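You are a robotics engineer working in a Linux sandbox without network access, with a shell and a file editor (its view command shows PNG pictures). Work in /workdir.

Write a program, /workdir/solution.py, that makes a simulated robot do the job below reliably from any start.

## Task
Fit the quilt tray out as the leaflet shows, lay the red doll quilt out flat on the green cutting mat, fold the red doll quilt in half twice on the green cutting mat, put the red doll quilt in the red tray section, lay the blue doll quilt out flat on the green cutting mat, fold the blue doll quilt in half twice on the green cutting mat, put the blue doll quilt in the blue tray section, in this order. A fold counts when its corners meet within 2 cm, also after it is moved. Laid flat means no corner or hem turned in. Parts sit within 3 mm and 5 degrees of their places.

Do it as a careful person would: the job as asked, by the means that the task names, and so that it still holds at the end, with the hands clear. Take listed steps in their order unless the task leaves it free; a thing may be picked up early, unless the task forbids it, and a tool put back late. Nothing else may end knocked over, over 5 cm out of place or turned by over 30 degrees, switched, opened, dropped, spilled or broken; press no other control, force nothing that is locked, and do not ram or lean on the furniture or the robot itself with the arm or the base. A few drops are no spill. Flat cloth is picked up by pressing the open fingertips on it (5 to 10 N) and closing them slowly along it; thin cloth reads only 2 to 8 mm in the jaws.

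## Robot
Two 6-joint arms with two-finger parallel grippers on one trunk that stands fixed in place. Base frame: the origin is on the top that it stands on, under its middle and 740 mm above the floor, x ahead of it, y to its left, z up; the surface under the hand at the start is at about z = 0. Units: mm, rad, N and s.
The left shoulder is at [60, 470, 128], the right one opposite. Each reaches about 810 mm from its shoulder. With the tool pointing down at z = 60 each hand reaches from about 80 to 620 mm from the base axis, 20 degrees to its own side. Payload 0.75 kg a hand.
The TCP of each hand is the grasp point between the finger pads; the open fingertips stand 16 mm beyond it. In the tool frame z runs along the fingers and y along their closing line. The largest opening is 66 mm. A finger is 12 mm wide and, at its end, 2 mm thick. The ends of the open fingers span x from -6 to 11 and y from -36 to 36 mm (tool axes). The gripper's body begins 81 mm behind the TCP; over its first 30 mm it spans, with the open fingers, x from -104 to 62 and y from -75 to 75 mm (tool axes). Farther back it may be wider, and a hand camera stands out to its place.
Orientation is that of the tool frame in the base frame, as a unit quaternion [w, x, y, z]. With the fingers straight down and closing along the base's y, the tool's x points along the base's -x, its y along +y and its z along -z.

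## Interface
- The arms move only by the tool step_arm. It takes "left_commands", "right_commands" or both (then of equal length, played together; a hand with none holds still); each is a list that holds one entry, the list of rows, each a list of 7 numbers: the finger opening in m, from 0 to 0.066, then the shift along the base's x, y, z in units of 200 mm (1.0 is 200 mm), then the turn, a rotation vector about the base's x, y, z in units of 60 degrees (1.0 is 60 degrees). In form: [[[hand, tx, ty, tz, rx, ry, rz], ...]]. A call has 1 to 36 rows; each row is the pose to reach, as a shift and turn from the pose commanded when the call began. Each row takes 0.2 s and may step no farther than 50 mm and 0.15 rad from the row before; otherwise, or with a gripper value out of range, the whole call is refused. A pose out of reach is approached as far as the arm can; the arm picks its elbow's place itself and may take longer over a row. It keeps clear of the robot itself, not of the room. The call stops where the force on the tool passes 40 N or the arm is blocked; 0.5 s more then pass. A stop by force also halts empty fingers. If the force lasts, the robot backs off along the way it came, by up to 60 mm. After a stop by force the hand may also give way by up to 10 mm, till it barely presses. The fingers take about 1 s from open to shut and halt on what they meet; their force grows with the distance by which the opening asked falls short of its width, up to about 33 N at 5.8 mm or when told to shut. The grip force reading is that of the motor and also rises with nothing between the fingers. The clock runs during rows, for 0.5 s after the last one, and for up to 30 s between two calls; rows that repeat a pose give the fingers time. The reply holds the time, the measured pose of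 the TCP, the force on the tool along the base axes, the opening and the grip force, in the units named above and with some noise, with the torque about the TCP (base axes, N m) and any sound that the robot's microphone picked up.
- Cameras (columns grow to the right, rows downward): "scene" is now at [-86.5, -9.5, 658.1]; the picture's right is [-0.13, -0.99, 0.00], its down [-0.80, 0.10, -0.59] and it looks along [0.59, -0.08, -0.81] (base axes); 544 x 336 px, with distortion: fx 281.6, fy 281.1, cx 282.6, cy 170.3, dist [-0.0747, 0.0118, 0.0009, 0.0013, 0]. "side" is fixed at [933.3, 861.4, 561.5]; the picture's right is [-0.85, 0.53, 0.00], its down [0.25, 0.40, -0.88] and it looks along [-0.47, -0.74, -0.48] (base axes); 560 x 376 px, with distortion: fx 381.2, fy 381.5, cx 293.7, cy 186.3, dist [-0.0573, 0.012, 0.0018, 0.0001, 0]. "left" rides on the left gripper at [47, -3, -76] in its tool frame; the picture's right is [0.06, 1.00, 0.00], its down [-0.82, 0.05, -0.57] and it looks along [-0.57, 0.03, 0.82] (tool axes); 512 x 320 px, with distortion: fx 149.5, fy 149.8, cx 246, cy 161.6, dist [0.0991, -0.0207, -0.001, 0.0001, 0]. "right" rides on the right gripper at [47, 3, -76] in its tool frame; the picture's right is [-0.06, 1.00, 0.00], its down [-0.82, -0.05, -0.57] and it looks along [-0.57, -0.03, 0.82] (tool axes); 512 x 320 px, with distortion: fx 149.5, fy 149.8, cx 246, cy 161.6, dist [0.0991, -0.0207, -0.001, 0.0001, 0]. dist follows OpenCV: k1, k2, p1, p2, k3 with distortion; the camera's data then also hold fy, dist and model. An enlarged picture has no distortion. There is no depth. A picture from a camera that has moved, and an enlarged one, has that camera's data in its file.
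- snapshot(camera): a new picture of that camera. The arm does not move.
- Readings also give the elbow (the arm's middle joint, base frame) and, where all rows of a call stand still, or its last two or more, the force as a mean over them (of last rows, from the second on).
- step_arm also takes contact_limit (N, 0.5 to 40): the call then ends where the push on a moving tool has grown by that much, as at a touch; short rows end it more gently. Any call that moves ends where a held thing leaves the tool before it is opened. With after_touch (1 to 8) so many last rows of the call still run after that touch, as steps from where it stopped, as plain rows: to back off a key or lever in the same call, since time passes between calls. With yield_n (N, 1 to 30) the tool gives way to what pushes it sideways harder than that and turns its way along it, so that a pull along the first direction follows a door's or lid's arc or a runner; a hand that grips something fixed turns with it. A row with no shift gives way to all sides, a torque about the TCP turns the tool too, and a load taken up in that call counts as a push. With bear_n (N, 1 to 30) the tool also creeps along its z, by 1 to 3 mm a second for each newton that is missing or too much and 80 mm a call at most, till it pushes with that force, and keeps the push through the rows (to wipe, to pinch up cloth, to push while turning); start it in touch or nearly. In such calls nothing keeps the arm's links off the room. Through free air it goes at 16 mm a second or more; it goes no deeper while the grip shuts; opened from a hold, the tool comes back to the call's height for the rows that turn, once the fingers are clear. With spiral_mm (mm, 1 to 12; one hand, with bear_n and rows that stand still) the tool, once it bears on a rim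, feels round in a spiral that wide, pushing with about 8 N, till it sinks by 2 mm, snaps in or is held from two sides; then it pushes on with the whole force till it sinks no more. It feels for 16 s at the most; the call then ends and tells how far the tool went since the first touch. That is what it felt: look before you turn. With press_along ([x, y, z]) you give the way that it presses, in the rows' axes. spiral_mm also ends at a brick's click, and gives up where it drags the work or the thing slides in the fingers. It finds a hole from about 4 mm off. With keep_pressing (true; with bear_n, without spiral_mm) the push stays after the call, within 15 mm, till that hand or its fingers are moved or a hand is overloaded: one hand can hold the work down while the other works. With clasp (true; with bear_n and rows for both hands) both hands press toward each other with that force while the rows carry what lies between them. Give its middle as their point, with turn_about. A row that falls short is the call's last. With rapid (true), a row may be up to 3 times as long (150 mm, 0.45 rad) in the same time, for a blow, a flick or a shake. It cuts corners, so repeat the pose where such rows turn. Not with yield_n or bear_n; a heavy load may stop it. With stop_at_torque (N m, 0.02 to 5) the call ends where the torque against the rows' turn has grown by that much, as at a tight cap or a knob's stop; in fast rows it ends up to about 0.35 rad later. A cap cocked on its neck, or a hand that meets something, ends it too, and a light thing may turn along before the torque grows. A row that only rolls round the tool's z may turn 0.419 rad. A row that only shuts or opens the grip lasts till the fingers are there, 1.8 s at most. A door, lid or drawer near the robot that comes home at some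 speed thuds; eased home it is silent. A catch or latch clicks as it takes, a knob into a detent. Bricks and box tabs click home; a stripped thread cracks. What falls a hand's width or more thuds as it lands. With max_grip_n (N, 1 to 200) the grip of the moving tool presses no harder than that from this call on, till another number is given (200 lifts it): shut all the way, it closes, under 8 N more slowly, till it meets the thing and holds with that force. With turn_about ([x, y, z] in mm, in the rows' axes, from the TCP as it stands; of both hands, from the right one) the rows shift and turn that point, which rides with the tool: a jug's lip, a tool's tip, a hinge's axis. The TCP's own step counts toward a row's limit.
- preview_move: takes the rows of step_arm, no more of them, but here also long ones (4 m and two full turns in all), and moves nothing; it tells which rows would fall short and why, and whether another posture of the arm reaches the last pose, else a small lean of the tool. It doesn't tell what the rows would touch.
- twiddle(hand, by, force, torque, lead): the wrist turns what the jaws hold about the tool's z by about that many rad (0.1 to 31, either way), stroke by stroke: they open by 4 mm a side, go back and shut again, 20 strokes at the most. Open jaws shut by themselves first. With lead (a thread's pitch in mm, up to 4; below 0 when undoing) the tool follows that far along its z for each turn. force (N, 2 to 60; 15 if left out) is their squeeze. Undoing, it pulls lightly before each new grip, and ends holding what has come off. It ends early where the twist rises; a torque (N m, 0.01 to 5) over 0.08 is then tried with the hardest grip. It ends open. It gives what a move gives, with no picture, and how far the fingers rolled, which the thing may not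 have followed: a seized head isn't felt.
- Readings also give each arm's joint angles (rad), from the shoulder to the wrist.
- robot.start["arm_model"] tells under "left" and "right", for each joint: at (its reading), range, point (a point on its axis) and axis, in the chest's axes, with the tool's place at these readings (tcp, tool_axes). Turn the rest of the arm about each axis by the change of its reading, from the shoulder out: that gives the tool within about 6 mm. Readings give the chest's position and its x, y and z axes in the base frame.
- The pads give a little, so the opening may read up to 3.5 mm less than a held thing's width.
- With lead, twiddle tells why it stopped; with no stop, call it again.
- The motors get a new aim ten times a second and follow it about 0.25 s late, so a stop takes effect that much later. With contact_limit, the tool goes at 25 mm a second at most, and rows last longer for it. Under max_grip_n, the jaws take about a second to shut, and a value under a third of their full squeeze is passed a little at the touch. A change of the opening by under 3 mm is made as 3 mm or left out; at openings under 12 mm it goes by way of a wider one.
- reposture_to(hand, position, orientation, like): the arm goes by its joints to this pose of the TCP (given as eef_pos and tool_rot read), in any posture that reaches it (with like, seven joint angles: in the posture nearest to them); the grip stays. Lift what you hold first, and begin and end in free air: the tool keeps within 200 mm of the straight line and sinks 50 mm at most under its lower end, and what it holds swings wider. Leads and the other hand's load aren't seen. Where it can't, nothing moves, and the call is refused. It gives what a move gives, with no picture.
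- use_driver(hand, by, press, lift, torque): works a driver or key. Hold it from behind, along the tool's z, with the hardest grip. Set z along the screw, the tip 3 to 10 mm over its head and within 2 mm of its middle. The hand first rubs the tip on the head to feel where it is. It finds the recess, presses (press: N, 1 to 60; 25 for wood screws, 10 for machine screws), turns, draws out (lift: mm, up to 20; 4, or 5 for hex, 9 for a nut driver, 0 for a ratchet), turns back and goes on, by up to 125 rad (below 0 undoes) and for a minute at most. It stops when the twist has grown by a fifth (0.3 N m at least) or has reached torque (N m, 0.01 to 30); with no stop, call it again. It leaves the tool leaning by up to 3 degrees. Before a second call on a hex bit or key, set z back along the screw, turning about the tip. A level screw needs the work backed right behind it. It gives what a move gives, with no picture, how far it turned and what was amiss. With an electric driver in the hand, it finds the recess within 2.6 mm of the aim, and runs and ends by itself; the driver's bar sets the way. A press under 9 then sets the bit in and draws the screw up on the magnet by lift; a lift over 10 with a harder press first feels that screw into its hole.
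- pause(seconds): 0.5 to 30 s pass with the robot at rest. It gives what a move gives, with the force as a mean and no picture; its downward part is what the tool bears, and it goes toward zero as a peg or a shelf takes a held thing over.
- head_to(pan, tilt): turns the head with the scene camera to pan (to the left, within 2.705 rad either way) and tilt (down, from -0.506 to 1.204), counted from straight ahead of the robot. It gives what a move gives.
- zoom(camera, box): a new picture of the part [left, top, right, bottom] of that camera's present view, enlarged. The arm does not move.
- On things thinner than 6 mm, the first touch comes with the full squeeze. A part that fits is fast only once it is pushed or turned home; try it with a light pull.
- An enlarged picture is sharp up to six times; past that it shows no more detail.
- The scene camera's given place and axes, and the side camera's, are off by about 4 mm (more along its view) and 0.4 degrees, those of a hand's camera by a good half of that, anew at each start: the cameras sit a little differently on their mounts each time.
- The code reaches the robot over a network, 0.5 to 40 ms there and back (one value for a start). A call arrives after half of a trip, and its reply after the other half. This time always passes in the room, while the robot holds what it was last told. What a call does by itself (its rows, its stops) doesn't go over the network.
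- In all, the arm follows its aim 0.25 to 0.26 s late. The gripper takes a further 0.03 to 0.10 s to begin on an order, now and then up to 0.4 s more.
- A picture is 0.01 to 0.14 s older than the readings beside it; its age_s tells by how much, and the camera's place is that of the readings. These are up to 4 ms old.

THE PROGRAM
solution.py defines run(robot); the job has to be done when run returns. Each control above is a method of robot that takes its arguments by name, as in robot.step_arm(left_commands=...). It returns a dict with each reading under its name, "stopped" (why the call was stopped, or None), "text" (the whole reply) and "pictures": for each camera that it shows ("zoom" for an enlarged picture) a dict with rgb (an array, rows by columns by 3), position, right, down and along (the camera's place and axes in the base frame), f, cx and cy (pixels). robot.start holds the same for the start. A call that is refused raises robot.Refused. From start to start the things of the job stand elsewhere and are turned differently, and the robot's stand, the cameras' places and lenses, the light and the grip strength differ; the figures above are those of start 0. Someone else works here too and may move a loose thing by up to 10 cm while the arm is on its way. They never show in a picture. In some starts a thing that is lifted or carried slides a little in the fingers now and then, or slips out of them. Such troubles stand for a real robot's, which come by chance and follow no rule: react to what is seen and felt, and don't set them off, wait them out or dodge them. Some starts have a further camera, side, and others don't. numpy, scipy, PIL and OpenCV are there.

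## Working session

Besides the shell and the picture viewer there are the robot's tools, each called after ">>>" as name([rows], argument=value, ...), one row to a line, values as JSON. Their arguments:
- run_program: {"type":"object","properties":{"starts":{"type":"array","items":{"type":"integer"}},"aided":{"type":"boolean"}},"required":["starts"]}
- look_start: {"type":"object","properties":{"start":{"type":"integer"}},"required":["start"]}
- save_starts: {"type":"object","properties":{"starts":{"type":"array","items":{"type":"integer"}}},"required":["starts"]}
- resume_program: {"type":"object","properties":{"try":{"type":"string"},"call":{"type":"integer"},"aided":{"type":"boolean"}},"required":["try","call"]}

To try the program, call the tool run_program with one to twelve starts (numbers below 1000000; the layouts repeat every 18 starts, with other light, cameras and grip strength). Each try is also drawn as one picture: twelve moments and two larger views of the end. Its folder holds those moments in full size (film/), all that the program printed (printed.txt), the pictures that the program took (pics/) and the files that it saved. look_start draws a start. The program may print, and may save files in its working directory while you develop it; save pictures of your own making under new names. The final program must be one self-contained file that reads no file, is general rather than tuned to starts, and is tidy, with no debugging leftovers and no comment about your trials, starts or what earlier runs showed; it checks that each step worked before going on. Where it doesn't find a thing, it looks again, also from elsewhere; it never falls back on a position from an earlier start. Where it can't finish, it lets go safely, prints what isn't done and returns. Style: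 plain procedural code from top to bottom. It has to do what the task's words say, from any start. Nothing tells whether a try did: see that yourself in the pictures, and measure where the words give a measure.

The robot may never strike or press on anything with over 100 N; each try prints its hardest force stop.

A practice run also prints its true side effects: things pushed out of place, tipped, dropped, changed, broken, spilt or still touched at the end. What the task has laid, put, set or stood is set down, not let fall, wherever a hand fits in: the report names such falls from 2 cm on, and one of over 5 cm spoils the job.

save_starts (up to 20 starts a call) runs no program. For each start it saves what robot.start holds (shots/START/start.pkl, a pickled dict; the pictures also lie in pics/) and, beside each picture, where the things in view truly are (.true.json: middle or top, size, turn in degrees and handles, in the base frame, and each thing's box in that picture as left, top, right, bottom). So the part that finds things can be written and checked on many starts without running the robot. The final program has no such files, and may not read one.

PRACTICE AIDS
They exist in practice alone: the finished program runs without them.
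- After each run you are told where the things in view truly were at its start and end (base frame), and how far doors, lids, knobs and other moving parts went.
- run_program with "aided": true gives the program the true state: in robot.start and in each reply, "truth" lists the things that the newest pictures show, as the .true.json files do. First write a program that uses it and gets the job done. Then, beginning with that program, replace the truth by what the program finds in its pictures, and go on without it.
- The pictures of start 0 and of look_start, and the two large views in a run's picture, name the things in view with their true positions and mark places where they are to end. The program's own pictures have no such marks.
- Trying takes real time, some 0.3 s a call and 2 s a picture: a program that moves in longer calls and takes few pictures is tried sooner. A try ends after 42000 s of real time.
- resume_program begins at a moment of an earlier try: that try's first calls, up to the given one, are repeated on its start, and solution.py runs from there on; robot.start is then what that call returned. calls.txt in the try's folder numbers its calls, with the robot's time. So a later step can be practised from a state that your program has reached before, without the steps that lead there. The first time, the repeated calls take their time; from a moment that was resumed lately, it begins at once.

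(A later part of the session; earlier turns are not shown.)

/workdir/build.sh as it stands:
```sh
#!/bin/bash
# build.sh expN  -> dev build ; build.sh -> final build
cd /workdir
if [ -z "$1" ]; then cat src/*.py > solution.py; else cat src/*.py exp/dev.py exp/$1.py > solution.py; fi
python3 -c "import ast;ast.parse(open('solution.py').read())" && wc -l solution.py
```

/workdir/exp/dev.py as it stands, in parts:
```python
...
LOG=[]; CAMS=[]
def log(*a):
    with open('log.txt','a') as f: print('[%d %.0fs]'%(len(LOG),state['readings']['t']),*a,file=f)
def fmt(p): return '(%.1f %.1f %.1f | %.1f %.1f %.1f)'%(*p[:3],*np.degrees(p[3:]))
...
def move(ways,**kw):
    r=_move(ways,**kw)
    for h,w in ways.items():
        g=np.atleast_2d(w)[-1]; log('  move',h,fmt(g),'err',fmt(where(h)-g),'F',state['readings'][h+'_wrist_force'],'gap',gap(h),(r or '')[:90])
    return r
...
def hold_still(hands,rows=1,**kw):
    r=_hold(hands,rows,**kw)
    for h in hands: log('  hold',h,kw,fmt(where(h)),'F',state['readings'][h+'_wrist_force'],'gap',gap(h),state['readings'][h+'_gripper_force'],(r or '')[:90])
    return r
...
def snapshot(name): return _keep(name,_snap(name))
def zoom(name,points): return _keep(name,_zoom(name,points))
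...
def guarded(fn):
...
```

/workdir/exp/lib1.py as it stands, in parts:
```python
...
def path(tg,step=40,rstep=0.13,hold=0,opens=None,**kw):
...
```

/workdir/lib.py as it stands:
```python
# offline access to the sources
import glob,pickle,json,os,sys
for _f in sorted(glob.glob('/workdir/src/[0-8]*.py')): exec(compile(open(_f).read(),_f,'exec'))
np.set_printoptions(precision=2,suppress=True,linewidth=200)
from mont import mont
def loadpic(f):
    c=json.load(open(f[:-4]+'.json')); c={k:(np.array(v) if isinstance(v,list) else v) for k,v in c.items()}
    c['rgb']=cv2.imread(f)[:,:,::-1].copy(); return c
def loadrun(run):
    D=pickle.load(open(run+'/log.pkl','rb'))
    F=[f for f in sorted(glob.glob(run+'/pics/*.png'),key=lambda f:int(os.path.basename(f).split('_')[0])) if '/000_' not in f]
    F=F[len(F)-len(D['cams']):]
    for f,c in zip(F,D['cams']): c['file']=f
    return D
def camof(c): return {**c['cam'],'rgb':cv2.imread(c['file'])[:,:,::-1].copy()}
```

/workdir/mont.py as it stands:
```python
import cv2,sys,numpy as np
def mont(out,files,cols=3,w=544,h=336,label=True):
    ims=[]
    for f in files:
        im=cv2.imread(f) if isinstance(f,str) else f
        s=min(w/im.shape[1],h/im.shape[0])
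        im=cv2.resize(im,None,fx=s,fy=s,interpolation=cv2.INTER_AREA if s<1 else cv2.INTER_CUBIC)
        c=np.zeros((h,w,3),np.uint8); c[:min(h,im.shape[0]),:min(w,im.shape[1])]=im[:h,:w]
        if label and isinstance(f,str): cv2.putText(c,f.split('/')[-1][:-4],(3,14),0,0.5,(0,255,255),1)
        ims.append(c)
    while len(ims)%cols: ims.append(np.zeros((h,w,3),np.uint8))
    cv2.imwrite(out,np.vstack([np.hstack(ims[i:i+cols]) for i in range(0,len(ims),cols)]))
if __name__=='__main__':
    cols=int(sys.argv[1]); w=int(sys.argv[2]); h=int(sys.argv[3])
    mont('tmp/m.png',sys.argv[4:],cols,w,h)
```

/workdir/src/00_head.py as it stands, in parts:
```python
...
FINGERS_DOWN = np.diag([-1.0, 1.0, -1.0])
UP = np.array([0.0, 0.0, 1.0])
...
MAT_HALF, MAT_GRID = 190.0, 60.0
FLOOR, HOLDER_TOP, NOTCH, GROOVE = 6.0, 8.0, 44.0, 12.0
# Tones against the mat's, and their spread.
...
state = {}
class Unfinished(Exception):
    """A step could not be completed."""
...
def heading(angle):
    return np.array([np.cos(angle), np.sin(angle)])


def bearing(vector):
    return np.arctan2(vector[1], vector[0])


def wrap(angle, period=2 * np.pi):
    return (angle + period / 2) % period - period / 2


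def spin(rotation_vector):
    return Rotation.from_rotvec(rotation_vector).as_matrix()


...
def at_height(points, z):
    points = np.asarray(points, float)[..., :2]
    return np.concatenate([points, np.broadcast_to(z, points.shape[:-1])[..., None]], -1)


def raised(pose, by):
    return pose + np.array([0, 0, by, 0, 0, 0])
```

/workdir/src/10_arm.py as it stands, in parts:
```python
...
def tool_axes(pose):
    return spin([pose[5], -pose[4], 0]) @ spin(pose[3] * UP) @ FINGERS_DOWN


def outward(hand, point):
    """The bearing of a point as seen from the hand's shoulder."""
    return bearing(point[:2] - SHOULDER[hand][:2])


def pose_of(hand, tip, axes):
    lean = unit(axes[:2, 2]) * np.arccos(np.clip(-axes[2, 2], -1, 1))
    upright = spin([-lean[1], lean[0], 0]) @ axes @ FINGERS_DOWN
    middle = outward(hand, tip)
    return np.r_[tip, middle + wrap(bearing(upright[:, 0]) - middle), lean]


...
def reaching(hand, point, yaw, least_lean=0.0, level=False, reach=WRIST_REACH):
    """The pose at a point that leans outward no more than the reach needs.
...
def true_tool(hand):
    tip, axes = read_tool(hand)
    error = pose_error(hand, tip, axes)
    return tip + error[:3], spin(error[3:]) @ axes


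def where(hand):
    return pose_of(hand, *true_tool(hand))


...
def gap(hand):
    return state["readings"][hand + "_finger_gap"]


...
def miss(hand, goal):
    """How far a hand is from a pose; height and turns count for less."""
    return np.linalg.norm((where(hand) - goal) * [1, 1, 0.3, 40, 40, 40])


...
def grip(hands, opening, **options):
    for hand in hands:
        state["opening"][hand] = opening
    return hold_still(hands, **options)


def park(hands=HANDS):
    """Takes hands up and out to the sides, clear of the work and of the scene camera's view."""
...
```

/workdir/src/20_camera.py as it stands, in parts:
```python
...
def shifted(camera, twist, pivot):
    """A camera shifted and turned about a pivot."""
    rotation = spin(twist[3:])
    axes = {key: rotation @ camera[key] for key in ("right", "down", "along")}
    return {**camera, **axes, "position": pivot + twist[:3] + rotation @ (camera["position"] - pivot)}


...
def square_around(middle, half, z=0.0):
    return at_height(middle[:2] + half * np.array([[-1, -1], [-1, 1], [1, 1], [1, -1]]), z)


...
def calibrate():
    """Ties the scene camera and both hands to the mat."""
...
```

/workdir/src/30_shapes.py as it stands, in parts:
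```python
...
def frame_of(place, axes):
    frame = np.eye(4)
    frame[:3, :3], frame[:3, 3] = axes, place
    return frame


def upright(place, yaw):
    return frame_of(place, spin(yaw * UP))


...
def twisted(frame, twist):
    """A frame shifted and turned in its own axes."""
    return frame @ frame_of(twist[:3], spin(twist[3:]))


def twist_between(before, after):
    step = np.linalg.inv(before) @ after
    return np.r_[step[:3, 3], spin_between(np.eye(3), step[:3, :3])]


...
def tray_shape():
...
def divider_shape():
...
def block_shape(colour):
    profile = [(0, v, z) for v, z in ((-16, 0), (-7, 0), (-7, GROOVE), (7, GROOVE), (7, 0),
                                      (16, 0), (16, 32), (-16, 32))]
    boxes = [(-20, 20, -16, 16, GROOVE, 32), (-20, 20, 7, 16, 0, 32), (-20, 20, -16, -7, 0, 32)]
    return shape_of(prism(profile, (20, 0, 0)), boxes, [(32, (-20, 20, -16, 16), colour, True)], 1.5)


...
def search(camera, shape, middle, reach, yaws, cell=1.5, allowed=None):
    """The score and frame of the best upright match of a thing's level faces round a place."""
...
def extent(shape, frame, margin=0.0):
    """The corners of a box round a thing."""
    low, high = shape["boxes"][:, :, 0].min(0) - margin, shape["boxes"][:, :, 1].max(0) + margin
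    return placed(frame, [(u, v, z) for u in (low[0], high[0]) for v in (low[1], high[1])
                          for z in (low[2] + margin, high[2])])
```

View /workdir/tmp/m.png

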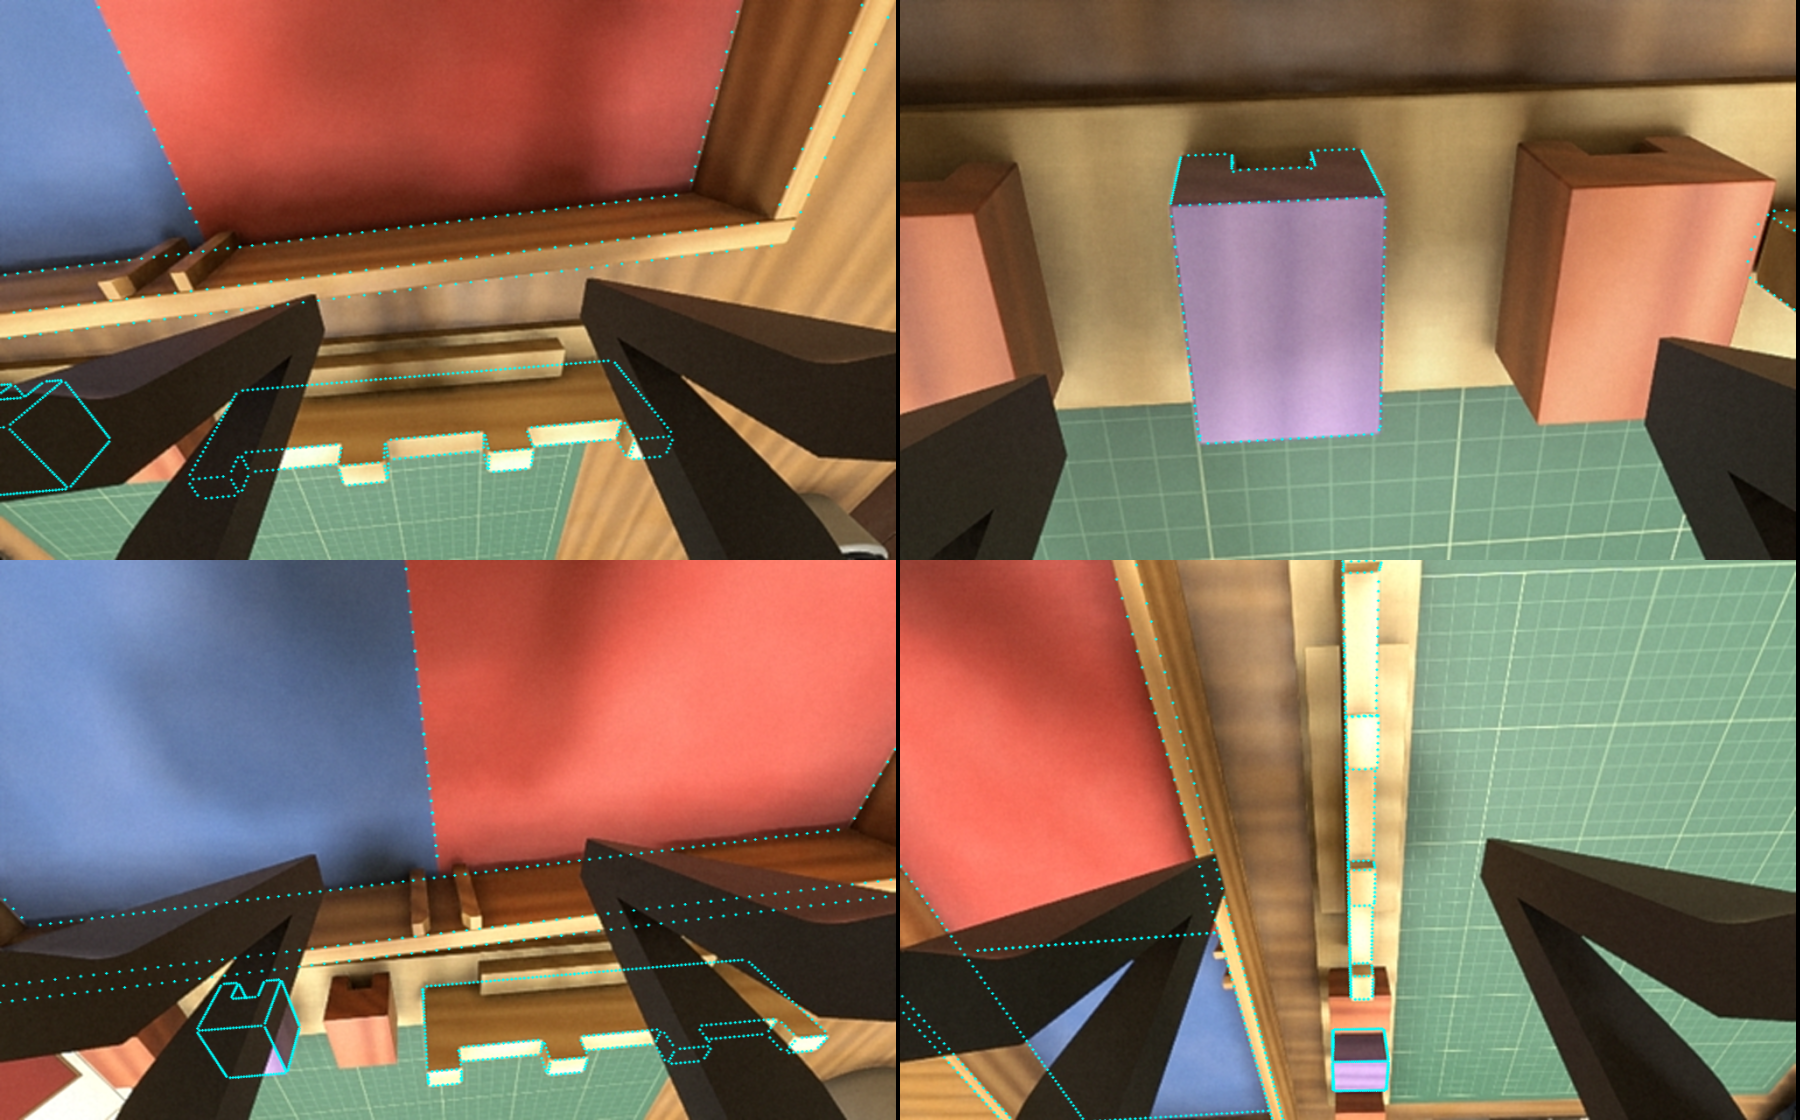

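```bash
cd /workdir && sed -i 's/FLOOR, HOLDER_TOP, NOTCH, GROOVE = 6.0, 8.0, 44.0, 12.0/FLOOR, HOLDER_TOP, NOTCH, GROOVE = 6.0, 8.0, 44.0, 10.0/' src/00_head.py && cat > src/40_fit.py <<'E'

# ---------------------------------------------------------------- fitting out the tray

TRAY = tray_shape()
# width: between the fingers; tips: the fingertips' height on the part; entry: the way down into its seat.
DIVIDER = {"name": "divider", "shape": divider_shape(), "width": 12, "tips": 20, "entry": 52, "yaw step": 0.04}
CEDAR = {"name": "cedar block", "shape": block_shape("cedar"), "width": 32, "tips": 9, "entry": 28, "yaw step": 0.13}
LAVENDER = {**CEDAR, "name": "lavender block", "shape": block_shape("lavender")}
FITTER = "right"
CARRY_HEIGHT = 84.0
GOOD_FIT = 0.5


def yaw_of(frame):
    return bearing(frame[:, 0])


def tool_frame(hand):
    return frame_of(*true_tool(hand))


def facing_out(frame):
    """Of a part's two like ways round, the one that suits the wrist."""
    ahead = heading(outward(FITTER, frame[:3, 3]) + 0.3) @ frame[:2, 0] > 0
    return frame if ahead else twisted(frame, np.r_[0, 0, 0, np.pi * UP])


def seat_of(notch):
    """Where the divider (notch None) or the block on a notch (its offset along the divider) belongs."""
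    if notch is None:
        return twisted(state["tray"], np.r_[FLOOR * UP, np.pi / 2 * UP])
    return twisted(state["divider"], np.r_[notch, 0, NOTCH - GROOVE, 0, 0, 0])


def fixed_things():
    things = [(TRAY, state["tray"])]
    return things + [(DIVIDER["shape"], state["divider"])] * ("divider" in state)


def note_tray(frame):
    """Records where the tray is; a divider that is in it goes along."""
    if "divider" in state:
        state["divider"] = frame @ np.linalg.inv(state["tray"]) @ state["divider"]
    state["tray"] = frame


def tray_in_scene(near, reach):
    """A scene picture of the tray and the tray's frame in it, or None."""
    camera = zoom("scene", extent(TRAY, near, 25))
    frame, share = fit_edges([camera], TRAY, near, [5, 5, 1, 0.003, 0.003, 0.03])
    if share < 0.65:
        wide = snapshot("scene")
        _, frame = search(wide, TRAY, near[:3, 3], reach, yaw_of(near) + np.linspace(-0.6, 0.6, 25), cell=5)
        camera = zoom("scene", extent(TRAY, frame, 25))
        _, frame = search(camera, TRAY, frame[:3, 3], 24, yaw_of(frame) + np.linspace(-0.06, 0.06, 7), cell=2)
        frame, share = fit_edges([camera], TRAY, frame, [5, 5, 1, 0.003, 0.003, 0.03])
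    return (camera, frame) if share > GOOD_FIT else None


def find_tray():
    near = state.get("tray", upright(at_height(state["mat"], 0), 0))
    for reach in (150 if "tray" in state else 480, 600):
        found = tray_in_scene(near, reach)
        if found:
            note_tray(found[1])
            return
        park()
    raise Unfinished("the tray was not found")


def best_part(camera, part, middle, reach, yaws):
    """The nearest sound match of a part that isn't fitted yet, or None."""
    taken, matches = list(state["fitted"]), []

    def allowed(places):
        free = np.ones(places.shape[:2], bool)
        for place in taken:
            free &= np.linalg.norm(places[..., :2] - place[:2], axis=-1) > 25
        return free

    for _ in range(2):
        score, frame = search(camera, part["shape"], middle, reach, yaws, allowed=allowed)
        if score < 0.1:
            break
        frame, share = fit_edges([camera], part["shape"], frame, [3, 3, 4, 0.01, 0.01, 0.08], fixed_things(), 3.0)
        if share > GOOD_FIT:
            return facing_out(frame)
        taken.append(frame[:3, 3])
    return None


def find_part(part):
    """Looks for a part between the mat and the tray, then all over, then with the hand's camera."""
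    between = at_height((state["mat"][:2] + state["tray"][:2, 3]) / 2, HOLDER_TOP)
    yaws = np.arange(0, np.pi, part["yaw step"])
    for reach in (200, 330):
        frame = best_part(zoom("scene", square_around(between, reach)), part, between, reach, yaws)
        if frame is not None:
            return frame
        park()
    for shift in ((-110, 0, 0), (90, 0, 0), (-110, -170, 0), (90, -170, 0)):
        spot = between + shift
        move({FITTER: reaching(FITTER, spot + (-40, 0, 150), 0.0)}, rest=1)
        frame = best_part(snapshot(FITTER), part, spot, 140, yaws)
        if frame is not None:
            return frame
    raise Unfinished(f"the {part['name']} was not found")


def grasp_pose(part, frame):
    tip = frame[:3, 3] + part["tips"] * UP
    yaw = outward(FITTER, tip) + wrap(yaw_of(frame) - outward(FITTER, tip))
    return reaching(FITTER, tip, yaw, level=True, reach=585)


def holds(part):
    return part["width"] - 4.5 < gap(FITTER) < part["width"] + 2.5


def travel(goal, height):
    """Takes the fitting hand to a pose by way of a safe height."""
    now = where(FITTER)
    return move({FITTER: [raised(now, max(height - now[2], 0)), raised(goal, max(height - goal[2], 0)), goal]}, rest=1)


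def take(part, frame):
    """Picks a part up; gives its frame in the tool's, or None where that failed."""
    shape, state["opening"][FITTER] = part["shape"], part["width"] + 18
    over = shape["boxes"][:, 2].max() - part["tips"] + 14
    for _ in range(3):
        travel(raised(grasp_pose(part, frame), over), CARRY_HEIGHT + 15)
        camera = zoom(FITTER, extent(shape, frame, 25))
        seen = best_part(camera, part, frame[:3, 3], 24, yaw_of(frame) + np.arange(-3, 4) * part["yaw step"] / 2)
        if seen is None:
            return None
        shift, frame = np.linalg.norm(seen[:3, 3] - frame[:3, 3]), seen
        if shift < 10:
            break
    goal = grasp_pose(part, frame)
    settle({FITTER: raised(goal, over - 6)}, within=1.2, tries=2)
    if move({FITTER: goal}, step=6, rest=1):
        return None
    grip([FITTER], 0.0, rows=2)
    if not holds(part):
        grip([FITTER], part["width"] + 18)
        return None
    held = np.linalg.inv(tool_frame(FITTER)) @ frame
    pitch = np.arctan2(held[2, 0], -held[0, 0])
    return frame_of(held[:3, 3] * [1, 0, 1], spin([0, pitch, 0]) @ FINGERS_DOWN)


def carrying(held, frame):
    """The hand's pose that puts the held part at a frame."""
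    tool = frame @ np.linalg.inv(held)
    return pose_of(FITTER, tool[:3, 3], tool[:3, :3])


def watch_tray(others):
    """Pictures of the tray by the hand's camera and the scene camera, brought to agree on it; or None."""
    found = tray_in_scene(state["tray"], 150)
    if found is None:
        return None
    scene, in_scene = found
    if np.linalg.norm(in_scene[:3, 3] - state["tray"][:3, 3]) > 4:
        note_tray(in_scene)
    close = snapshot(FITTER)
    frame, share = fit_edges([close], TRAY, state["tray"], [2, 2, 1.5, 0.004, 0.004, 0.006], others, 3.0)
    if share > GOOD_FIT:
        note_tray(frame)
    scene = zoom("scene", extent(DIVIDER["shape"], seat_of(None), 30) + [[0, 0, 0], [0, 0, 40]] * 4)
    step = state["tray"] @ np.linalg.inv(in_scene)
    return [close, shifted(scene, twist_between(np.eye(4), step), np.zeros(3))]


def refit_divider(cameras, others):
    frame, share = fit_edges(cameras, DIVIDER["shape"], state["divider"], [1.5, 1.5, 1, 0.02, 0.005, 0.01],
                             [(TRAY, state["tray"]), *others], 2.5)
    if share > 0.35:
        state["divider"] = frame


def part_in_hand(part, held, cameras):
    """Measures how a part sits in the fingers; None where it isn't seen there."""
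    tool, best = tool_frame(FITTER), (0.35, None)
    guesses = [np.zeros(6)] + [np.r_[u, 0, z, 0, pitch, 0] for pitch in (0, -0.1, 0.1, -0.22, 0.22)
                               for z in (0, -5, -10) for u in (0, -6, 6)][1:]
    for guess in guesses:
        frame, share = fit_edges(cameras, part["shape"], twisted(tool @ held, guess),
                                 [4, 2.5, 4, 0.01, 0.08, 0.01], fixed_things())
        if share > best[0]:
            best = (share, np.linalg.inv(tool) @ frame)
        if share > 0.68:
            break
    return best[1]


def line_up(part, notch, held):
    """Brings the held part exactly over its seat; gives its frame in the tool's, or None if it is lost."""
    for round_number in range(5):
        goal = raised(carrying(held, seat_of(notch)), part["entry"])
        if round_number == 0 or miss(FITTER, goal) > 15:
            aside = np.r_[-40 * state["tray"][:3, 0] * (notch is None), 0, 0, 0]
            travel(raised(goal + aside, 6), CARRY_HEIGHT + part["tips"])
        if not holds(part):
            return None
        in_hand = [(part["shape"], tool_frame(FITTER) @ held)]
        cameras = watch_tray(in_hand + fixed_things()[1:])
        if cameras is None:
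            continue
        cameras[0] = zoom(FITTER, square_around(where(FITTER), 45, where(FITTER)[2]))
        measured = part_in_hand(part, held, cameras)
        held = held if measured is None else measured
        if notch is not None:
            refit_divider(cameras, [(part["shape"], tool_frame(FITTER) @ held)])
        goal = raised(carrying(held, seat_of(notch)), part["entry"])
        if round_number and miss(FITTER, goal) < 0.8:
            break
        if miss(FITTER, goal) < 50:
            settle({FITTER: goal}, within=0.5)
    return held if holds(part) else None


def push_home(part, notch, held):
    """Lowers the held part into its seat; tells whether it got there."""
    goal = carrying(held, seat_of(notch))
    move({FITTER: raised(goal, -2)}, step=2.5, contact_limit=6)
    if where(FITTER)[2] > goal[2] + 3 and holds(part):
        hold_still([FITTER], rows=3, bear_n=10, spiral_mm=3)
    if where(FITTER)[2] > goal[2] + 3 and holds(part):
        move({FITTER: raised(goal, -2)}, step=2.5, contact_limit=10)
    if where(FITTER)[2] > goal[2] + 3 or not holds(part):
        return False
    hold_still([FITTER], rows=3, bear_n=12)
    return True


def let_go_of(part):
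    grip([FITTER], part["width"] + 16)
    now = where(FITTER)
    move({FITTER: raised(now, max(CARRY_HEIGHT + 20 - now[2], 0))}, step=15, rest=1)


def part_at_seat(part, notch):
    """The frame of a part that is at or near its seat, or None; and whether it sits right."""
    cameras = watch_tray(fixed_things()[1:])
    if cameras is None:
        return None, False
    cameras[0] = zoom(FITTER, extent(part["shape"], seat_of(notch), 25))
    if notch is not None:
        refit_divider(cameras, [(part["shape"], seat_of(notch))])
    seat = seat_of(notch)
    fits = [fit_edges(cameras, part["shape"], twisted(seat, np.r_[lift * UP, 0, 0, 0]),
                      [3, 3, 3, 0.05, 0.05, 0.05], fixed_things(), 3.0) for lift in (0, 5, 10)]
    frame, share = max(fits, key=lambda fit: fit[1])
    if share < 0.4:
        return None, False
    off = twist_between(seat, frame)
    return frame, np.linalg.norm(off[:3]) < 2.7 and np.linalg.norm(off[3:]) < 0.075


def fit_part(part, notch):
    frame = None
    for _ in range(6):
        held = take(part, find_part(part) if frame is None else frame)
        frame, home = None, False
        for _ in range(4):
            held = None if held is None else line_up(part, notch, held)
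            home = held is not None and push_home(part, notch, held)
            if home or held is None:
                break
        if held is not None and not home and holds(part):
            move({FITTER: carrying(held, seat_of(notch))}, step=4, contact_limit=5)
        let_go_of(part)
        frame, sits = part_at_seat(part, notch)
        if sits:
            state.update({"divider": frame} if notch is None else {})
            state["fitted"] += [frame[:3, 3]] * (notch is not None)
            return
    raise Unfinished(f"the {part['name']} could not be fitted")


def fit_out_tray():
    state["fitted"] = []
    find_tray()
    for part, notch in ((DIVIDER, None), (CEDAR, 60.0), (CEDAR, -60.0), (LAVENDER, 0.0)):
        fit_part(part, notch)
    park()

E
cat >> exp/dev.py <<'E'
def ffmt(f): return 'None' if f is None else '[%.1f %.1f %.1f | yaw %.1f tilt %.1f %.1f]'%(*f[:3,3],np.degrees(yaw_of(f)),*np.degrees(f[2,:2]))
_settle=settle
def settle(goals,**kw):
    n=len(LOG); _settle(goals,**kw)
    for h,g in goals.items(): log('  settle',h,len(LOG)-n,'calls',fmt(g),'err',fmt(where(h)-g))
_fit=fit_edges
def fit_edges(cams,shape,frame,*a,**kw):
    f,q=_fit(cams,shape,frame,*a,**kw); log('    fit r%.0f'%shape['radius'],len(cams),'q %.2f'%q,ffmt(f),'moved',fmt(twist_between(frame,f))); return f,q
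def traced(name):
    fn=globals()[name]
    def g(*a,**kw):
        log(name,'...',*[x['name'] if isinstance(x,dict) and 'name' in x else x for x in a if isinstance(x,(str,float,int)) or (isinstance(x,dict) and 'name' in x)])
        r=fn(*a,**kw)
        log(name,'->',*[(ffmt(x) if getattr(x,'shape',0)==(4,4) else str(x)[:200] if not isinstance(x,(dict,list)) else type(x).__name__) for x in (r if isinstance(r,tuple) else (r,))]); return r
    globals()[name]=g
for _n in ('find_part','take','line_up','push_home','part_at_seat','fit_part'): traced(_n)
E
cat > exp/e6.py <<'E'
def main():
    calibrate()
    log('mat',state['mat'])
    fit_out_tray()
    zoom('scene',extent(DIVIDER['shape'],seat_of(None),30))
    zoom('scene',square_around(state['mat'],260))
run=guarded(main)
E
./build.sh e6; python3 - <<'E'
import sys; sys.path.insert(0,'/workdir')
from lib import *
# check the in-hand pitch convention
for p in (0,.1,-.2):
    pose=np.r_[300,-200,30,0.4,heading(0.4)*p]; tool=frame_of(pose[:3],tool_axes(pose)); held=np.linalg.inv(tool)@upright([300,-200,8],0.4)
    pitch=np.arctan2(held[2,0],-held[0,0]); print(abs(spin([0,pitch,0])@FINGERS_DOWN-held[:3,:3]).max())
E
```

```text
1088 solution.py
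2.566746643397424e-17
2.220446049250313e-16
1.1102230246251565e-16
```

>>> run_program(starts=[4,2,3,9,12,13,15,17], aided=true)

```text
start 4: the program ran to its end; ended at 44 s after 33 calls; force stops 0; side effects: none; picture: runs/008_start4/film.png
truly, at the start (base frame, mm): oak quilt tray middle [379.0, -410.0, 25.0], turned -90.0 degrees; tray divider middle [305.0, -236.0, 36.0], turned 0.0 degrees; cedar block middle [435.0, -236.0, 24.0], turned 0.0 degrees; lavender block middle [495.0, -236.0, 24.0], turned 0.0 degrees; cedar block middle [555.0, -236.0, 24.0], turned 0.0 degrees; red doll quilt middle [298.0, 218.0, 20.0], its own corners [[296.0, 214.0, 3.0], [377.0, 276.0, 10.0], [418.0, 149.0, 22.0], [221.0, 128.0, 3.0]], 35% lying open; green cutting mat top [380.0, -50.0, 0.0], turned -90.0 degrees; red tray section top [275.0, -409.0, 6.0], turned -90.0 degrees; blue doll quilt middle [548.0, 211.0, 22.0], its own corners [[460.0, 215.0, 3.0], [576.0, 277.0, 3.0], [668.0, 195.0, 9.0], [546.0, 214.0, 74.0]], 28% lying open; blue tray section top [483.0, -410.0, 6.0], turned -90.0 degrees; fittings holder middle [390.0, -236.0, 10.0], turned -90.0 degrees
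truly, at the end (base frame, mm): oak quilt tray middle [379.0, -410.0, 25.0], turned -90.0 degrees; tray divider middle [305.0, -236.0, 36.0], turned 0.0 degrees; cedar block middle [435.0, -236.0, 24.0], turned 0.0 degrees; lavender block middle [495.0, -236.0, 24.0], turned 0.0 degrees; cedar block middle [555.0, -236.0, 24.0], turned 0.0 degrees; red doll quilt middle [298.0, 218.0, 20.0], its own corners [[296.0, 214.0, 3.0], [377.0, 276.0, 10.0], [418.0, 149.0, 22.0], [221.0, 128.0, 3.0]], 35% lying open; green cutting mat top [380.0, -50.0, 0.0], turned -90.0 degrees; red tray section top [275.0, -409.0, 6.0], turned -90.0 degrees; blue doll quilt middle [548.0, 211.0, 22.0], its own corners [[460.0, 215.0, 3.0], [576.0, 277.0, 3.0], [668.0, 195.0, 9.0], [546.0, 214.0, 74.0]], 28% lying open; blue tray section top [483.0, -410.0, 6.0], turned -90.0 degrees; fittings holder middle [390.0, -236.0, 10.0], turned -90.0 degrees
                                                                              ~~~~~~~~~~~~^^
  File "solution.py", line 764, in fixed_things
    return things + [(DIVIDER["shape"], state["divider"])] * ("divider" in state)
                                        ~~~~~^^^^^^^^^^^
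KeyError: 'divider'

wall 150 sim 43

start 2: the program ran to its end; ended at 44 s after 33 calls; force stops 0; side effects: none; picture: runs/008_start2/film.png
truly, at the start (base frame, mm): oak quilt tray middle [382.0, -418.0, 25.0], turned -91.0 degrees; tray divider middle [291.0, -233.0, 36.0], turned 0.0 degrees; cedar block middle [421.0, -234.0, 24.0], turned 0.0 degrees; lavender block middle [481.0, -234.0, 24.0], turned 0.0 degrees; cedar block middle [541.0, -234.0, 24.0], turned 0.0 degrees; red doll quilt middle [298.0, 218.0, 20.0], its own corners [[296.0, 214.0, 3.0], [377.0, 276.0, 10.0], [418.0, 149.0, 22.0], [221.0, 128.0, 3.0]], 35% lying open; green cutting mat top [380.0, -50.0, 0.0], turned -90.0 degrees; red tray section top [278.0, -416.0, 6.0], turned -91.0 degrees; blue doll quilt middle [548.0, 211.0, 22.0], its own corners [[460.0, 215.0, 3.0], [576.0, 277.0, 3.0], [668.0, 195.0, 9.0], [546.0, 214.0, 74.0]], 28% lying open; blue tray section top [486.0, -420.0, 6.0], turned -91.0 degrees; fittings holder middle [376.0, -233.0, 10.0], turned -90.0 degrees
truly, at the end (base frame, mm): oak quilt tray middle [382.0, -418.0, 25.0], turned -91.0 degrees; tray divider middle [291.0, -233.0, 36.0], turned 0.0 degrees; cedar block middle [421.0, -234.0, 24.0], turned 0.0 degrees; lavender block middle [481.0, -234.0, 24.0], turned 0.0 degrees; cedar block middle [541.0, -234.0, 24.0], turned 0.0 degrees; red doll quilt middle [298.0, 218.0, 20.0], its own corners [[296.0, 214.0, 3.0], [377.0, 276.0, 10.0], [418.0, 149.0, 22.0], [221.0, 128.0, 3.0]], 35% lying open; green cutting mat top [380.0, -50.0, 0.0], turned -90.0 degrees; red tray section top [278.0, -416.0, 6.0], turned -91.0 degrees; blue doll quilt middle [548.0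, 211.0, 22.0], its own corners [[460.0, 215.0, 3.0], [576.0, 277.0, 3.0], [668.0, 195.0, 9.0], [546.0, 214.0, 74.0]], 28% lying open; blue tray section top [486.0, -420.0, 6.0], turned -91.0 degrees; fittings holder middle [376.0, -233.0, 10.0], turned -90.0 degrees
                                                                              ~~~~~~~~~~~~^^
  File "solution.py", line 764, in fixed_things
    return things + [(DIVIDER["shape"], state["divider"])] * ("divider" in state)
                                        ~~~~~^^^^^^^^^^^
KeyError: 'divider'

wall 148 sim 43

start 3: the program ran to its end; ended at 44 s after 33 calls; force stops 0; side effects: none; picture: runs/008_start3/film.png
truly, at the start (base frame, mm): oak quilt tray middle [373.0, -419.0, 25.0], turned -90.0 degrees; tray divider middle [298.0, -246.0, 36.0], turned 3.0 degrees; cedar block middle [428.0, -239.0, 24.0], turned 3.0 degrees; lavender block middle [487.0, -235.0, 24.0], turned 3.0 degrees; cedar block middle [547.0, -232.0, 24.0], turned 3.0 degrees; red doll quilt middle [298.0, 218.0, 20.0], its own corners [[296.0, 214.0, 3.0], [377.0, 276.0, 10.0], [418.0, 149.0, 22.0], [221.0, 128.0, 3.0]], 35% lying open; green cutting mat top [380.0, -50.0, 0.0], turned -90.0 degrees; red tray section top [269.0, -418.0, 6.0], turned -90.0 degrees; blue doll quilt middle [548.0, 211.0, 22.0], its own corners [[460.0, 215.0, 3.0], [576.0, 277.0, 3.0], [668.0, 195.0, 9.0], [546.0, 214.0, 74.0]], 28% lying open; blue tray section top [477.0, -419.0, 6.0], turned -90.0 degrees; fittings holder middle [383.0, -241.0, 10.0], turned -87.0 degrees
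truly, at the end (base frame, mm): oak quilt tray middle [373.0, -419.0, 25.0], turned -90.0 degrees; tray divider middle [298.0, -246.0, 36.0], turned 3.0 degrees; cedar block middle [428.0, -239.0, 24.0], turned 3.0 degrees; lavender block middle [487.0, -235.0, 24.0], turned 3.0 degrees; cedar block middle [547.0, -232.0, 24.0], turned 3.0 degrees; red doll quilt middle [298.0, 218.0, 20.0], its own corners [[296.0, 214.0, 3.0], [377.0, 276.0, 10.0], [418.0, 149.0, 22.0], [221.0, 128.0, 3.0]], 35% lying open; green cutting mat top [380.0, -50.0, 0.0], turned -90.0 degrees; red tray section top [269.0, -418.0, 6.0], turned -90.0 degrees; blue doll quilt middle [548.0, 211.0, 22.0], its own corners [[460.0, 215.0, 3.0], [576.0, 277.0, 3.0], [668.0, 195.0, 9.0], [546.0, 214.0, 74.0]], 28% lying open; blue tray section top [477.0, -419.0, 6.0], turned -90.0 degrees; fittings holder middle [383.0, -241.0, 10.0], turned -87.0 degrees
                                                                              ~~~~~~~~~~~~^^
  File "solution.py", line 764, in fixed_things
    return things + [(DIVIDER["shape"], state["divider"])] * ("divider" in state)
                                        ~~~~~^^^^^^^^^^^
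KeyError: 'divider'

wall 139 sim 43

start 9: the program ran to its end; ended at 44 s after 33 calls; force stops 0; side effects: none; picture: runs/008_start9/film.png
truly, at the start (base frame, mm): oak quilt tray middle [380.0, -418.0, 25.0], turned -92.0 degrees; tray divider middle [306.0, -229.0, 36.0], turned -2.0 degrees; cedar block middle [436.0, -234.0, 24.0], turned -2.0 degrees; lavender block middle [496.0, -236.0, 24.0], turned -2.0 degrees; cedar block middle [556.0, -238.0, 24.0], turned -2.0 degrees; red doll quilt middle [298.0, 218.0, 20.0], its own corners [[296.0, 214.0, 3.0], [377.0, 276.0, 10.0], [418.0, 149.0, 22.0], [221.0, 128.0, 3.0]], 35% lying open; green cutting mat top [380.0, -50.0, 0.0], turned -90.0 degrees; red tray section top [276.0, -414.0, 6.0], turned -92.0 degrees; blue doll quilt middle [548.0, 211.0, 22.0], its own corners [[460.0, 215.0, 3.0], [576.0, 277.0, 3.0], [668.0, 195.0, 9.0], [546.0, 214.0, 74.0]], 28% lying open; blue tray section top [484.0, -422.0, 6.0], turned -92.0 degrees; fittings holder middle [391.0, -232.0, 10.0], turned -92.0 degrees
truly, at the end (base frame, mm): oak quilt tray middle [380.0, -418.0, 25.0], turned -92.0 degrees; tray divider middle [306.0, -229.0, 36.0], turned -2.0 degrees; cedar block middle [436.0, -234.0, 24.0], turned -2.0 degrees; lavender block middle [496.0, -236.0, 24.0], turned -2.0 degrees; cedar block middle [556.0, -238.0, 24.0], turned -2.0 degrees; red doll quilt middle [298.0, 218.0, 20.0], its own corners [[296.0, 214.0, 3.0], [377.0, 276.0, 10.0], [418.0, 149.0, 22.0], [221.0, 128.0, 3.0]], 35% lying open; green cutting mat top [380.0, -50.0, 0.0], turned -90.0 degrees; red tray section top [276.0, -414.0, 6.0], turned -92.0 degrees; blue doll quilt middle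 [548.0, 211.0, 22.0], its own corners [[460.0, 215.0, 3.0], [576.0, 277.0, 3.0], [668.0, 195.0, 9.0], [546.0, 214.0, 74.0]], 28% lying open; blue tray section top [484.0, -422.0, 6.0], turned -92.0 degrees; fittings holder middle [391.0, -232.0, 10.0], turned -92.0 degrees
                                                                              ~~~~~~~~~~~~^^
  File "solution.py", line 764, in fixed_things
    return things + [(DIVIDER["shape"], state["divider"])] * ("divider" in state)
                                        ~~~~~^^^^^^^^^^^
KeyError: 'divider'

wall 149 sim 43

start 12: the program ran to its end; ended at 44 s after 33 calls; force stops 0; side effects: none; picture: runs/008_start12/film.png
truly, at the start (base frame, mm): oak quilt tray middle [372.0, -356.0, 25.0], turned -89.0 degrees; tray divider middle [290.0, -195.0, 36.0], turned 0.0 degrees; cedar block middle [420.0, -195.0, 24.0], turned 0.0 degrees; lavender block middle [480.0, -195.0, 24.0], turned 0.0 degrees; cedar block middle [540.0, -195.0, 24.0], turned 0.0 degrees; red doll quilt middle [298.0, 268.0, 20.0], its own corners [[296.0, 264.0, 3.0], [377.0, 326.0, 10.0], [418.0, 199.0, 22.0], [221.0, 178.0, 3.0]], 35% lying open; green cutting mat top [380.0, 0.0, 0.0], turned -90.0 degrees; red tray section top [268.0, -357.0, 6.0], turned -89.0 degrees; blue doll quilt middle [548.0, 261.0, 22.0], its own corners [[460.0, 265.0, 3.0], [576.0, 327.0, 3.0], [668.0, 245.0, 9.0], [546.0, 264.0, 74.0]], 28% lying open; blue tray section top [476.0, -355.0, 6.0], turned -89.0 degrees; fittings holder middle [375.0, -195.0, 10.0], turned -90.0 degrees
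truly, at the end (base frame, mm): oak quilt tray middle [372.0, -356.0, 25.0], turned -89.0 degrees; tray divider middle [290.0, -195.0, 36.0], turned 0.0 degrees; cedar block middle [420.0, -195.0, 24.0], turned 0.0 degrees; lavender block middle [480.0, -195.0, 24.0], turned 0.0 degrees; cedar block middle [540.0, -195.0, 24.0], turned 0.0 degrees; red doll quilt middle [298.0, 268.0, 20.0], its own corners [[296.0, 264.0, 3.0], [377.0, 326.0, 10.0], [418.0, 199.0, 22.0], [221.0, 178.0, 3.0]], 35% lying open; green cutting mat top [380.0, 0.0, 0.0], turned -90.0 degrees; red tray section top [268.0, -357.0, 6.0], turned -89.0 degrees; blue doll quilt middle [548.0, 261.0, 22.0], its own corners [[460.0, 265.0, 3.0], [576.0, 327.0, 3.0], [668.0, 245.0, 9.0], [546.0, 264.0, 74.0]], 28% lying open; blue tray section top [476.0, -355.0, 6.0], turned -89.0 degrees; fittings holder middle [375.0, -195.0, 10.0], turned -90.0 degrees
                                                                              ~~~~~~~~~~~~^^
  File "solution.py", line 764, in fixed_things
    return things + [(DIVIDER["shape"], state["divider"])] * ("divider" in state)
                                        ~~~~~^^^^^^^^^^^
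KeyError: 'divider'

wall 147 sim 43

start 13: the program ran to its end; ended at 44 s after 33 calls; force stops 0; side effects: none; picture: runs/008_start13/film.png
truly, at the start (base frame, mm): oak quilt tray middle [378.0, -359.0, 25.0], turned -90.0 degrees; tray divider middle [290.0, -195.0, 36.0], turned 0.0 degrees; cedar block middle [420.0, -195.0, 24.0], turned 0.0 degrees; lavender block middle [480.0, -195.0, 24.0], turned 0.0 degrees; cedar block middle [540.0, -195.0, 24.0], turned 0.0 degrees; red doll quilt middle [298.0, 268.0, 20.0], its own corners [[296.0, 264.0, 3.0], [377.0, 326.0, 10.0], [418.0, 199.0, 22.0], [221.0, 178.0, 3.0]], 35% lying open; green cutting mat top [380.0, 0.0, 0.0], turned -90.0 degrees; red tray section top [274.0, -360.0, 6.0], turned -90.0 degrees; blue doll quilt middle [548.0, 261.0, 22.0], its own corners [[460.0, 265.0, 3.0], [576.0, 327.0, 3.0], [668.0, 245.0, 9.0], [546.0, 264.0, 74.0]], 28% lying open; blue tray section top [482.0, -359.0, 6.0], turned -90.0 degrees; fittings holder middle [375.0, -195.0, 10.0], turned -90.0 degrees
truly, at the end (base frame, mm): oak quilt tray middle [378.0, -359.0, 25.0], turned -90.0 degrees; tray divider middle [290.0, -195.0, 36.0], turned 0.0 degrees; cedar block middle [420.0, -195.0, 24.0], turned 0.0 degrees; lavender block middle [480.0, -195.0, 24.0], turned 0.0 degrees; cedar block middle [540.0, -195.0, 24.0], turned 0.0 degrees; red doll quilt middle [298.0, 268.0, 20.0], its own corners [[296.0, 264.0, 3.0], [377.0, 326.0, 10.0], [418.0, 199.0, 22.0], [221.0, 178.0, 3.0]], 35% lying open; green cutting mat top [380.0, 0.0, 0.0], turned -90.0 degrees; red tray section top [274.0, -360.0, 6.0], turned -90.0 degrees; blue doll quilt middle [548.0, 261.0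, 22.0], its own corners [[460.0, 265.0, 3.0], [576.0, 327.0, 3.0], [668.0, 245.0, 9.0], [546.0, 264.0, 74.0]], 28% lying open; blue tray section top [482.0, -359.0, 6.0], turned -90.0 degrees; fittings holder middle [375.0, -195.0, 10.0], turned -90.0 degrees
                                                                              ~~~~~~~~~~~~^^
  File "solution.py", line 764, in fixed_things
    return things + [(DIVIDER["shape"], state["divider"])] * ("divider" in state)
                                        ~~~~~^^^^^^^^^^^
KeyError: 'divider'

wall 134 sim 44

start 15: the program ran to its end; ended at 44 s after 33 calls; force stops 0; side effects: none; picture: runs/008_start15/film.png
truly, at the start (base frame, mm): oak quilt tray middle [379.0, -417.0, 25.0], turned -90.0 degrees; tray divider middle [299.0, -245.0, 36.0], turned 6.0 degrees; cedar block middle [429.0, -231.0, 24.0], turned 6.0 degrees; lavender block middle [488.0, -225.0, 24.0], turned 6.0 degrees; cedar block middle [548.0, -218.0, 24.0], turned 6.0 degrees; red doll quilt middle [298.0, 218.0, 20.0], its own corners [[296.0, 214.0, 3.0], [377.0, 276.0, 10.0], [418.0, 149.0, 22.0], [221.0, 128.0, 3.0]], 35% lying open; green cutting mat top [380.0, -50.0, 0.0], turned -90.0 degrees; red tray section top [275.0, -418.0, 6.0], turned -90.0 degrees; blue doll quilt middle [548.0, 211.0, 22.0], its own corners [[460.0, 215.0, 3.0], [576.0, 277.0, 3.0], [668.0, 195.0, 9.0], [546.0, 214.0, 74.0]], 28% lying open; blue tray section top [483.0, -417.0, 6.0], turned -90.0 degrees; fittings holder middle [384.0, -236.0, 10.0], turned -84.0 degrees
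truly, at the end (base frame, mm): oak quilt tray middle [379.0, -417.0, 25.0], turned -90.0 degrees; tray divider middle [299.0, -245.0, 36.0], turned 6.0 degrees; cedar block middle [429.0, -231.0, 24.0], turned 6.0 degrees; lavender block middle [488.0, -225.0, 24.0], turned 6.0 degrees; cedar block middle [548.0, -218.0, 24.0], turned 6.0 degrees; red doll quilt middle [298.0, 218.0, 20.0], its own corners [[296.0, 214.0, 3.0], [377.0, 276.0, 10.0], [418.0, 149.0, 22.0], [221.0, 128.0, 3.0]], 35% lying open; green cutting mat top [380.0, -50.0, 0.0], turned -90.0 degrees; red tray section top [275.0, -418.0, 6.0], turned -90.0 degrees; blue doll quilt middle [548.0, 211.0, 22.0], its own corners [[460.0, 215.0, 3.0], [576.0, 277.0, 3.0], [668.0, 195.0, 9.0], [546.0, 214.0, 74.0]], 28% lying open; blue tray section top [483.0, -417.0, 6.0], turned -90.0 degrees; fittings holder middle [384.0, -236.0, 10.0], turned -84.0 degrees
                                                                              ~~~~~~~~~~~~^^
  File "solution.py", line 764, in fixed_things
    return things + [(DIVIDER["shape"], state["divider"])] * ("divider" in state)
                                        ~~~~~^^^^^^^^^^^
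KeyError: 'divider'

wall 139 sim 43

start 17: the program ran to its end; ended at 47 s after 33 calls; force stops 0; side effects: none; picture: runs/008_start17/film.png
truly, at the start (base frame, mm): oak quilt tray middle [385.0, -410.0, 25.0], turned -90.0 degrees; tray divider middle [290.0, -229.0, 36.0], turned 0.0 degrees; cedar block middle [420.0, -229.0, 24.0], turned 0.0 degrees; lavender block middle [480.0, -229.0, 24.0], turned 0.0 degrees; cedar block middle [540.0, -229.0, 24.0], turned 0.0 degrees; red doll quilt middle [298.0, 218.0, 20.0], its own corners [[296.0, 214.0, 3.0], [377.0, 276.0, 10.0], [418.0, 149.0, 22.0], [221.0, 128.0, 3.0]], 35% lying open; green cutting mat top [380.0, -50.0, 0.0], turned -90.0 degrees; red tray section top [281.0, -410.0, 6.0], turned -90.0 degrees; blue doll quilt middle [548.0, 211.0, 22.0], its own corners [[460.0, 215.0, 3.0], [576.0, 277.0, 3.0], [668.0, 195.0, 9.0], [546.0, 214.0, 74.0]], 28% lying open; blue tray section top [489.0, -410.0, 6.0], turned -90.0 degrees; fittings holder middle [375.0, -229.0, 10.0], turned -90.0 degrees; quilt tray leaflet middle [690.0, -100.0, 133.0], turned -90.0 degrees
truly, at the end (base frame, mm): oak quilt tray middle [385.0, -410.0, 25.0], turned -90.0 degrees; tray divider middle [290.0, -229.0, 36.0], turned 0.0 degrees; cedar block middle [420.0, -229.0, 24.0], turned 0.0 degrees; lavender block middle [480.0, -229.0, 24.0], turned 0.0 degrees; cedar block middle [540.0, -229.0, 24.0], turned 0.0 degrees; red doll quilt middle [298.0, 218.0, 20.0], its own corners [[296.0, 214.0, 3.0], [377.0, 276.0, 10.0], [418.0, 149.0, 22.0], [221.0, 128.0, 3.0]], 35% lying open; green cutting mat top [380.0, -50.0, 0.0], turned -90.0 degrees; red tray section top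 [281.0, -410.0, 6.0], turned -90.0 degrees; blue doll quilt middle [548.0, 211.0, 22.0], its own corners [[460.0, 215.0, 3.0], [576.0, 277.0, 3.0], [668.0, 195.0, 9.0], [546.0, 214.0, 74.0]], 28% lying open; blue tray section top [489.0, -410.0, 6.0], turned -90.0 degrees; fittings holder middle [375.0, -229.0, 10.0], turned -90.0 degrees
                                                                              ~~~~~~~~~~~~^^
  File "solution.py", line 764, in fixed_things
    return things + [(DIVIDER["shape"], state["divider"])] * ("divider" in state)
                                        ~~~~~^^^^^^^^^^^
KeyError: 'divider'

wall 151 sim 46
```

```bash
cd /workdir && python3 - <<'E'
p='src/40_fit.py'; s=open(p).read()
s=s.replace('''    things = [(TRAY, state["tray"])]
    return things + [(DIVIDER["shape"], state["divider"])] * ("divider" in state)
''','''    return [(shape, state[name]) for name, shape in (("tray", TRAY), ("divider", DIVIDER["shape"])) if name in state]
''')
s=s.replace('''            state.update({"divider": frame} if notch is None else {})
            state["fitted"] += [frame[:3, 3]] * (notch is not None)
''','''            state.setdefault("divider", frame)
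            state["fitted"].append(frame[:3, 3])
''')
open(p,'w').write(s)
E
./build.sh e6
```

```text
1087 solution.py
```

>>> run_program(starts=[4], aided=true)

```text
start 4: the program ran to its end; ended at 204 s after 169 calls; force stops 3, the hardest at 42 N; side effects: none; picture: runs/009_start4/film.png
truly, at the start (base frame, mm): oak quilt tray middle [379.0, -410.0, 25.0], turned -90.0 degrees; tray divider middle [305.0, -236.0, 36.0], turned 0.0 degrees; cedar block middle [435.0, -236.0, 24.0], turned 0.0 degrees; lavender block middle [495.0, -236.0, 24.0], turned 0.0 degrees; cedar block middle [555.0, -236.0, 24.0], turned 0.0 degrees; red doll quilt middle [298.0, 218.0, 20.0], its own corners [[296.0, 214.0, 3.0], [377.0, 276.0, 10.0], [418.0, 149.0, 22.0], [221.0, 128.0, 3.0]], 35% lying open; green cutting mat top [380.0, -50.0, 0.0], turned -90.0 degrees; red tray section top [275.0, -409.0, 6.0], turned -90.0 degrees; blue doll quilt middle [548.0, 211.0, 22.0], its own corners [[460.0, 215.0, 3.0], [576.0, 277.0, 3.0], [668.0, 195.0, 9.0], [546.0, 214.0, 74.0]], 28% lying open; blue tray section top [483.0, -410.0, 6.0], turned -90.0 degrees; fittings holder middle [390.0, -236.0, 10.0], turned -90.0 degrees
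truly, at the end (base frame, mm): oak quilt tray middle [379.0, -410.0, 25.0], turned -90.0 degrees; tray divider middle [378.0, -409.0, 34.0], turned 90.0 degrees; cedar block middle [378.0, -348.0, 54.0], turned 1.0 degrees; lavender block middle [495.0, -236.0, 24.0], turned 0.0 degrees; cedar block middle [555.0, -237.0, 24.0], turned 0.0 degrees; red doll quilt middle [298.0, 218.0, 20.0], its own corners [[296.0, 214.0, 3.0], [377.0, 276.0, 10.0], [418.0, 149.0, 22.0], [221.0, 128.0, 3.0]], 35% lying open; green cutting mat top [380.0, -50.0, 0.0], turned -90.0 degrees; red tray section top [275.0, -409.0, 6.0], turned -90.0 degrees; blue doll quilt middle [548.0, 211.0, 22.0], its own corners [[460.0, 215.0, 3.0], [576.0, 277.0, 3.0], [668.0, 195.0, 9.0], [546.0, 214.0, 74.0]], 28% lying open; blue tray section top [483.0, -410.0, 6.0], turned -90.0 degrees; fittings holder middle [390.0, -236.0, 10.0], turned -90.0 degrees; quilt tray leaflet middle [690.0, -100.0, 133.0], turned -90.0 degrees
e 1012, in fit_out_tray
    fit_part(part, notch)
    ~~~~~~~~^^^^^^^^^^^^^
  File "solution.py", line 1077, in g
    r=fn(*a,**kw)
  File "solution.py", line 1005, in fit_part
    raise Unfinished(f"the {part['name']} could not be fitted")
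<run_path>.Unfinished: the cedar block could not be fitted

wall 536 sim 204
```

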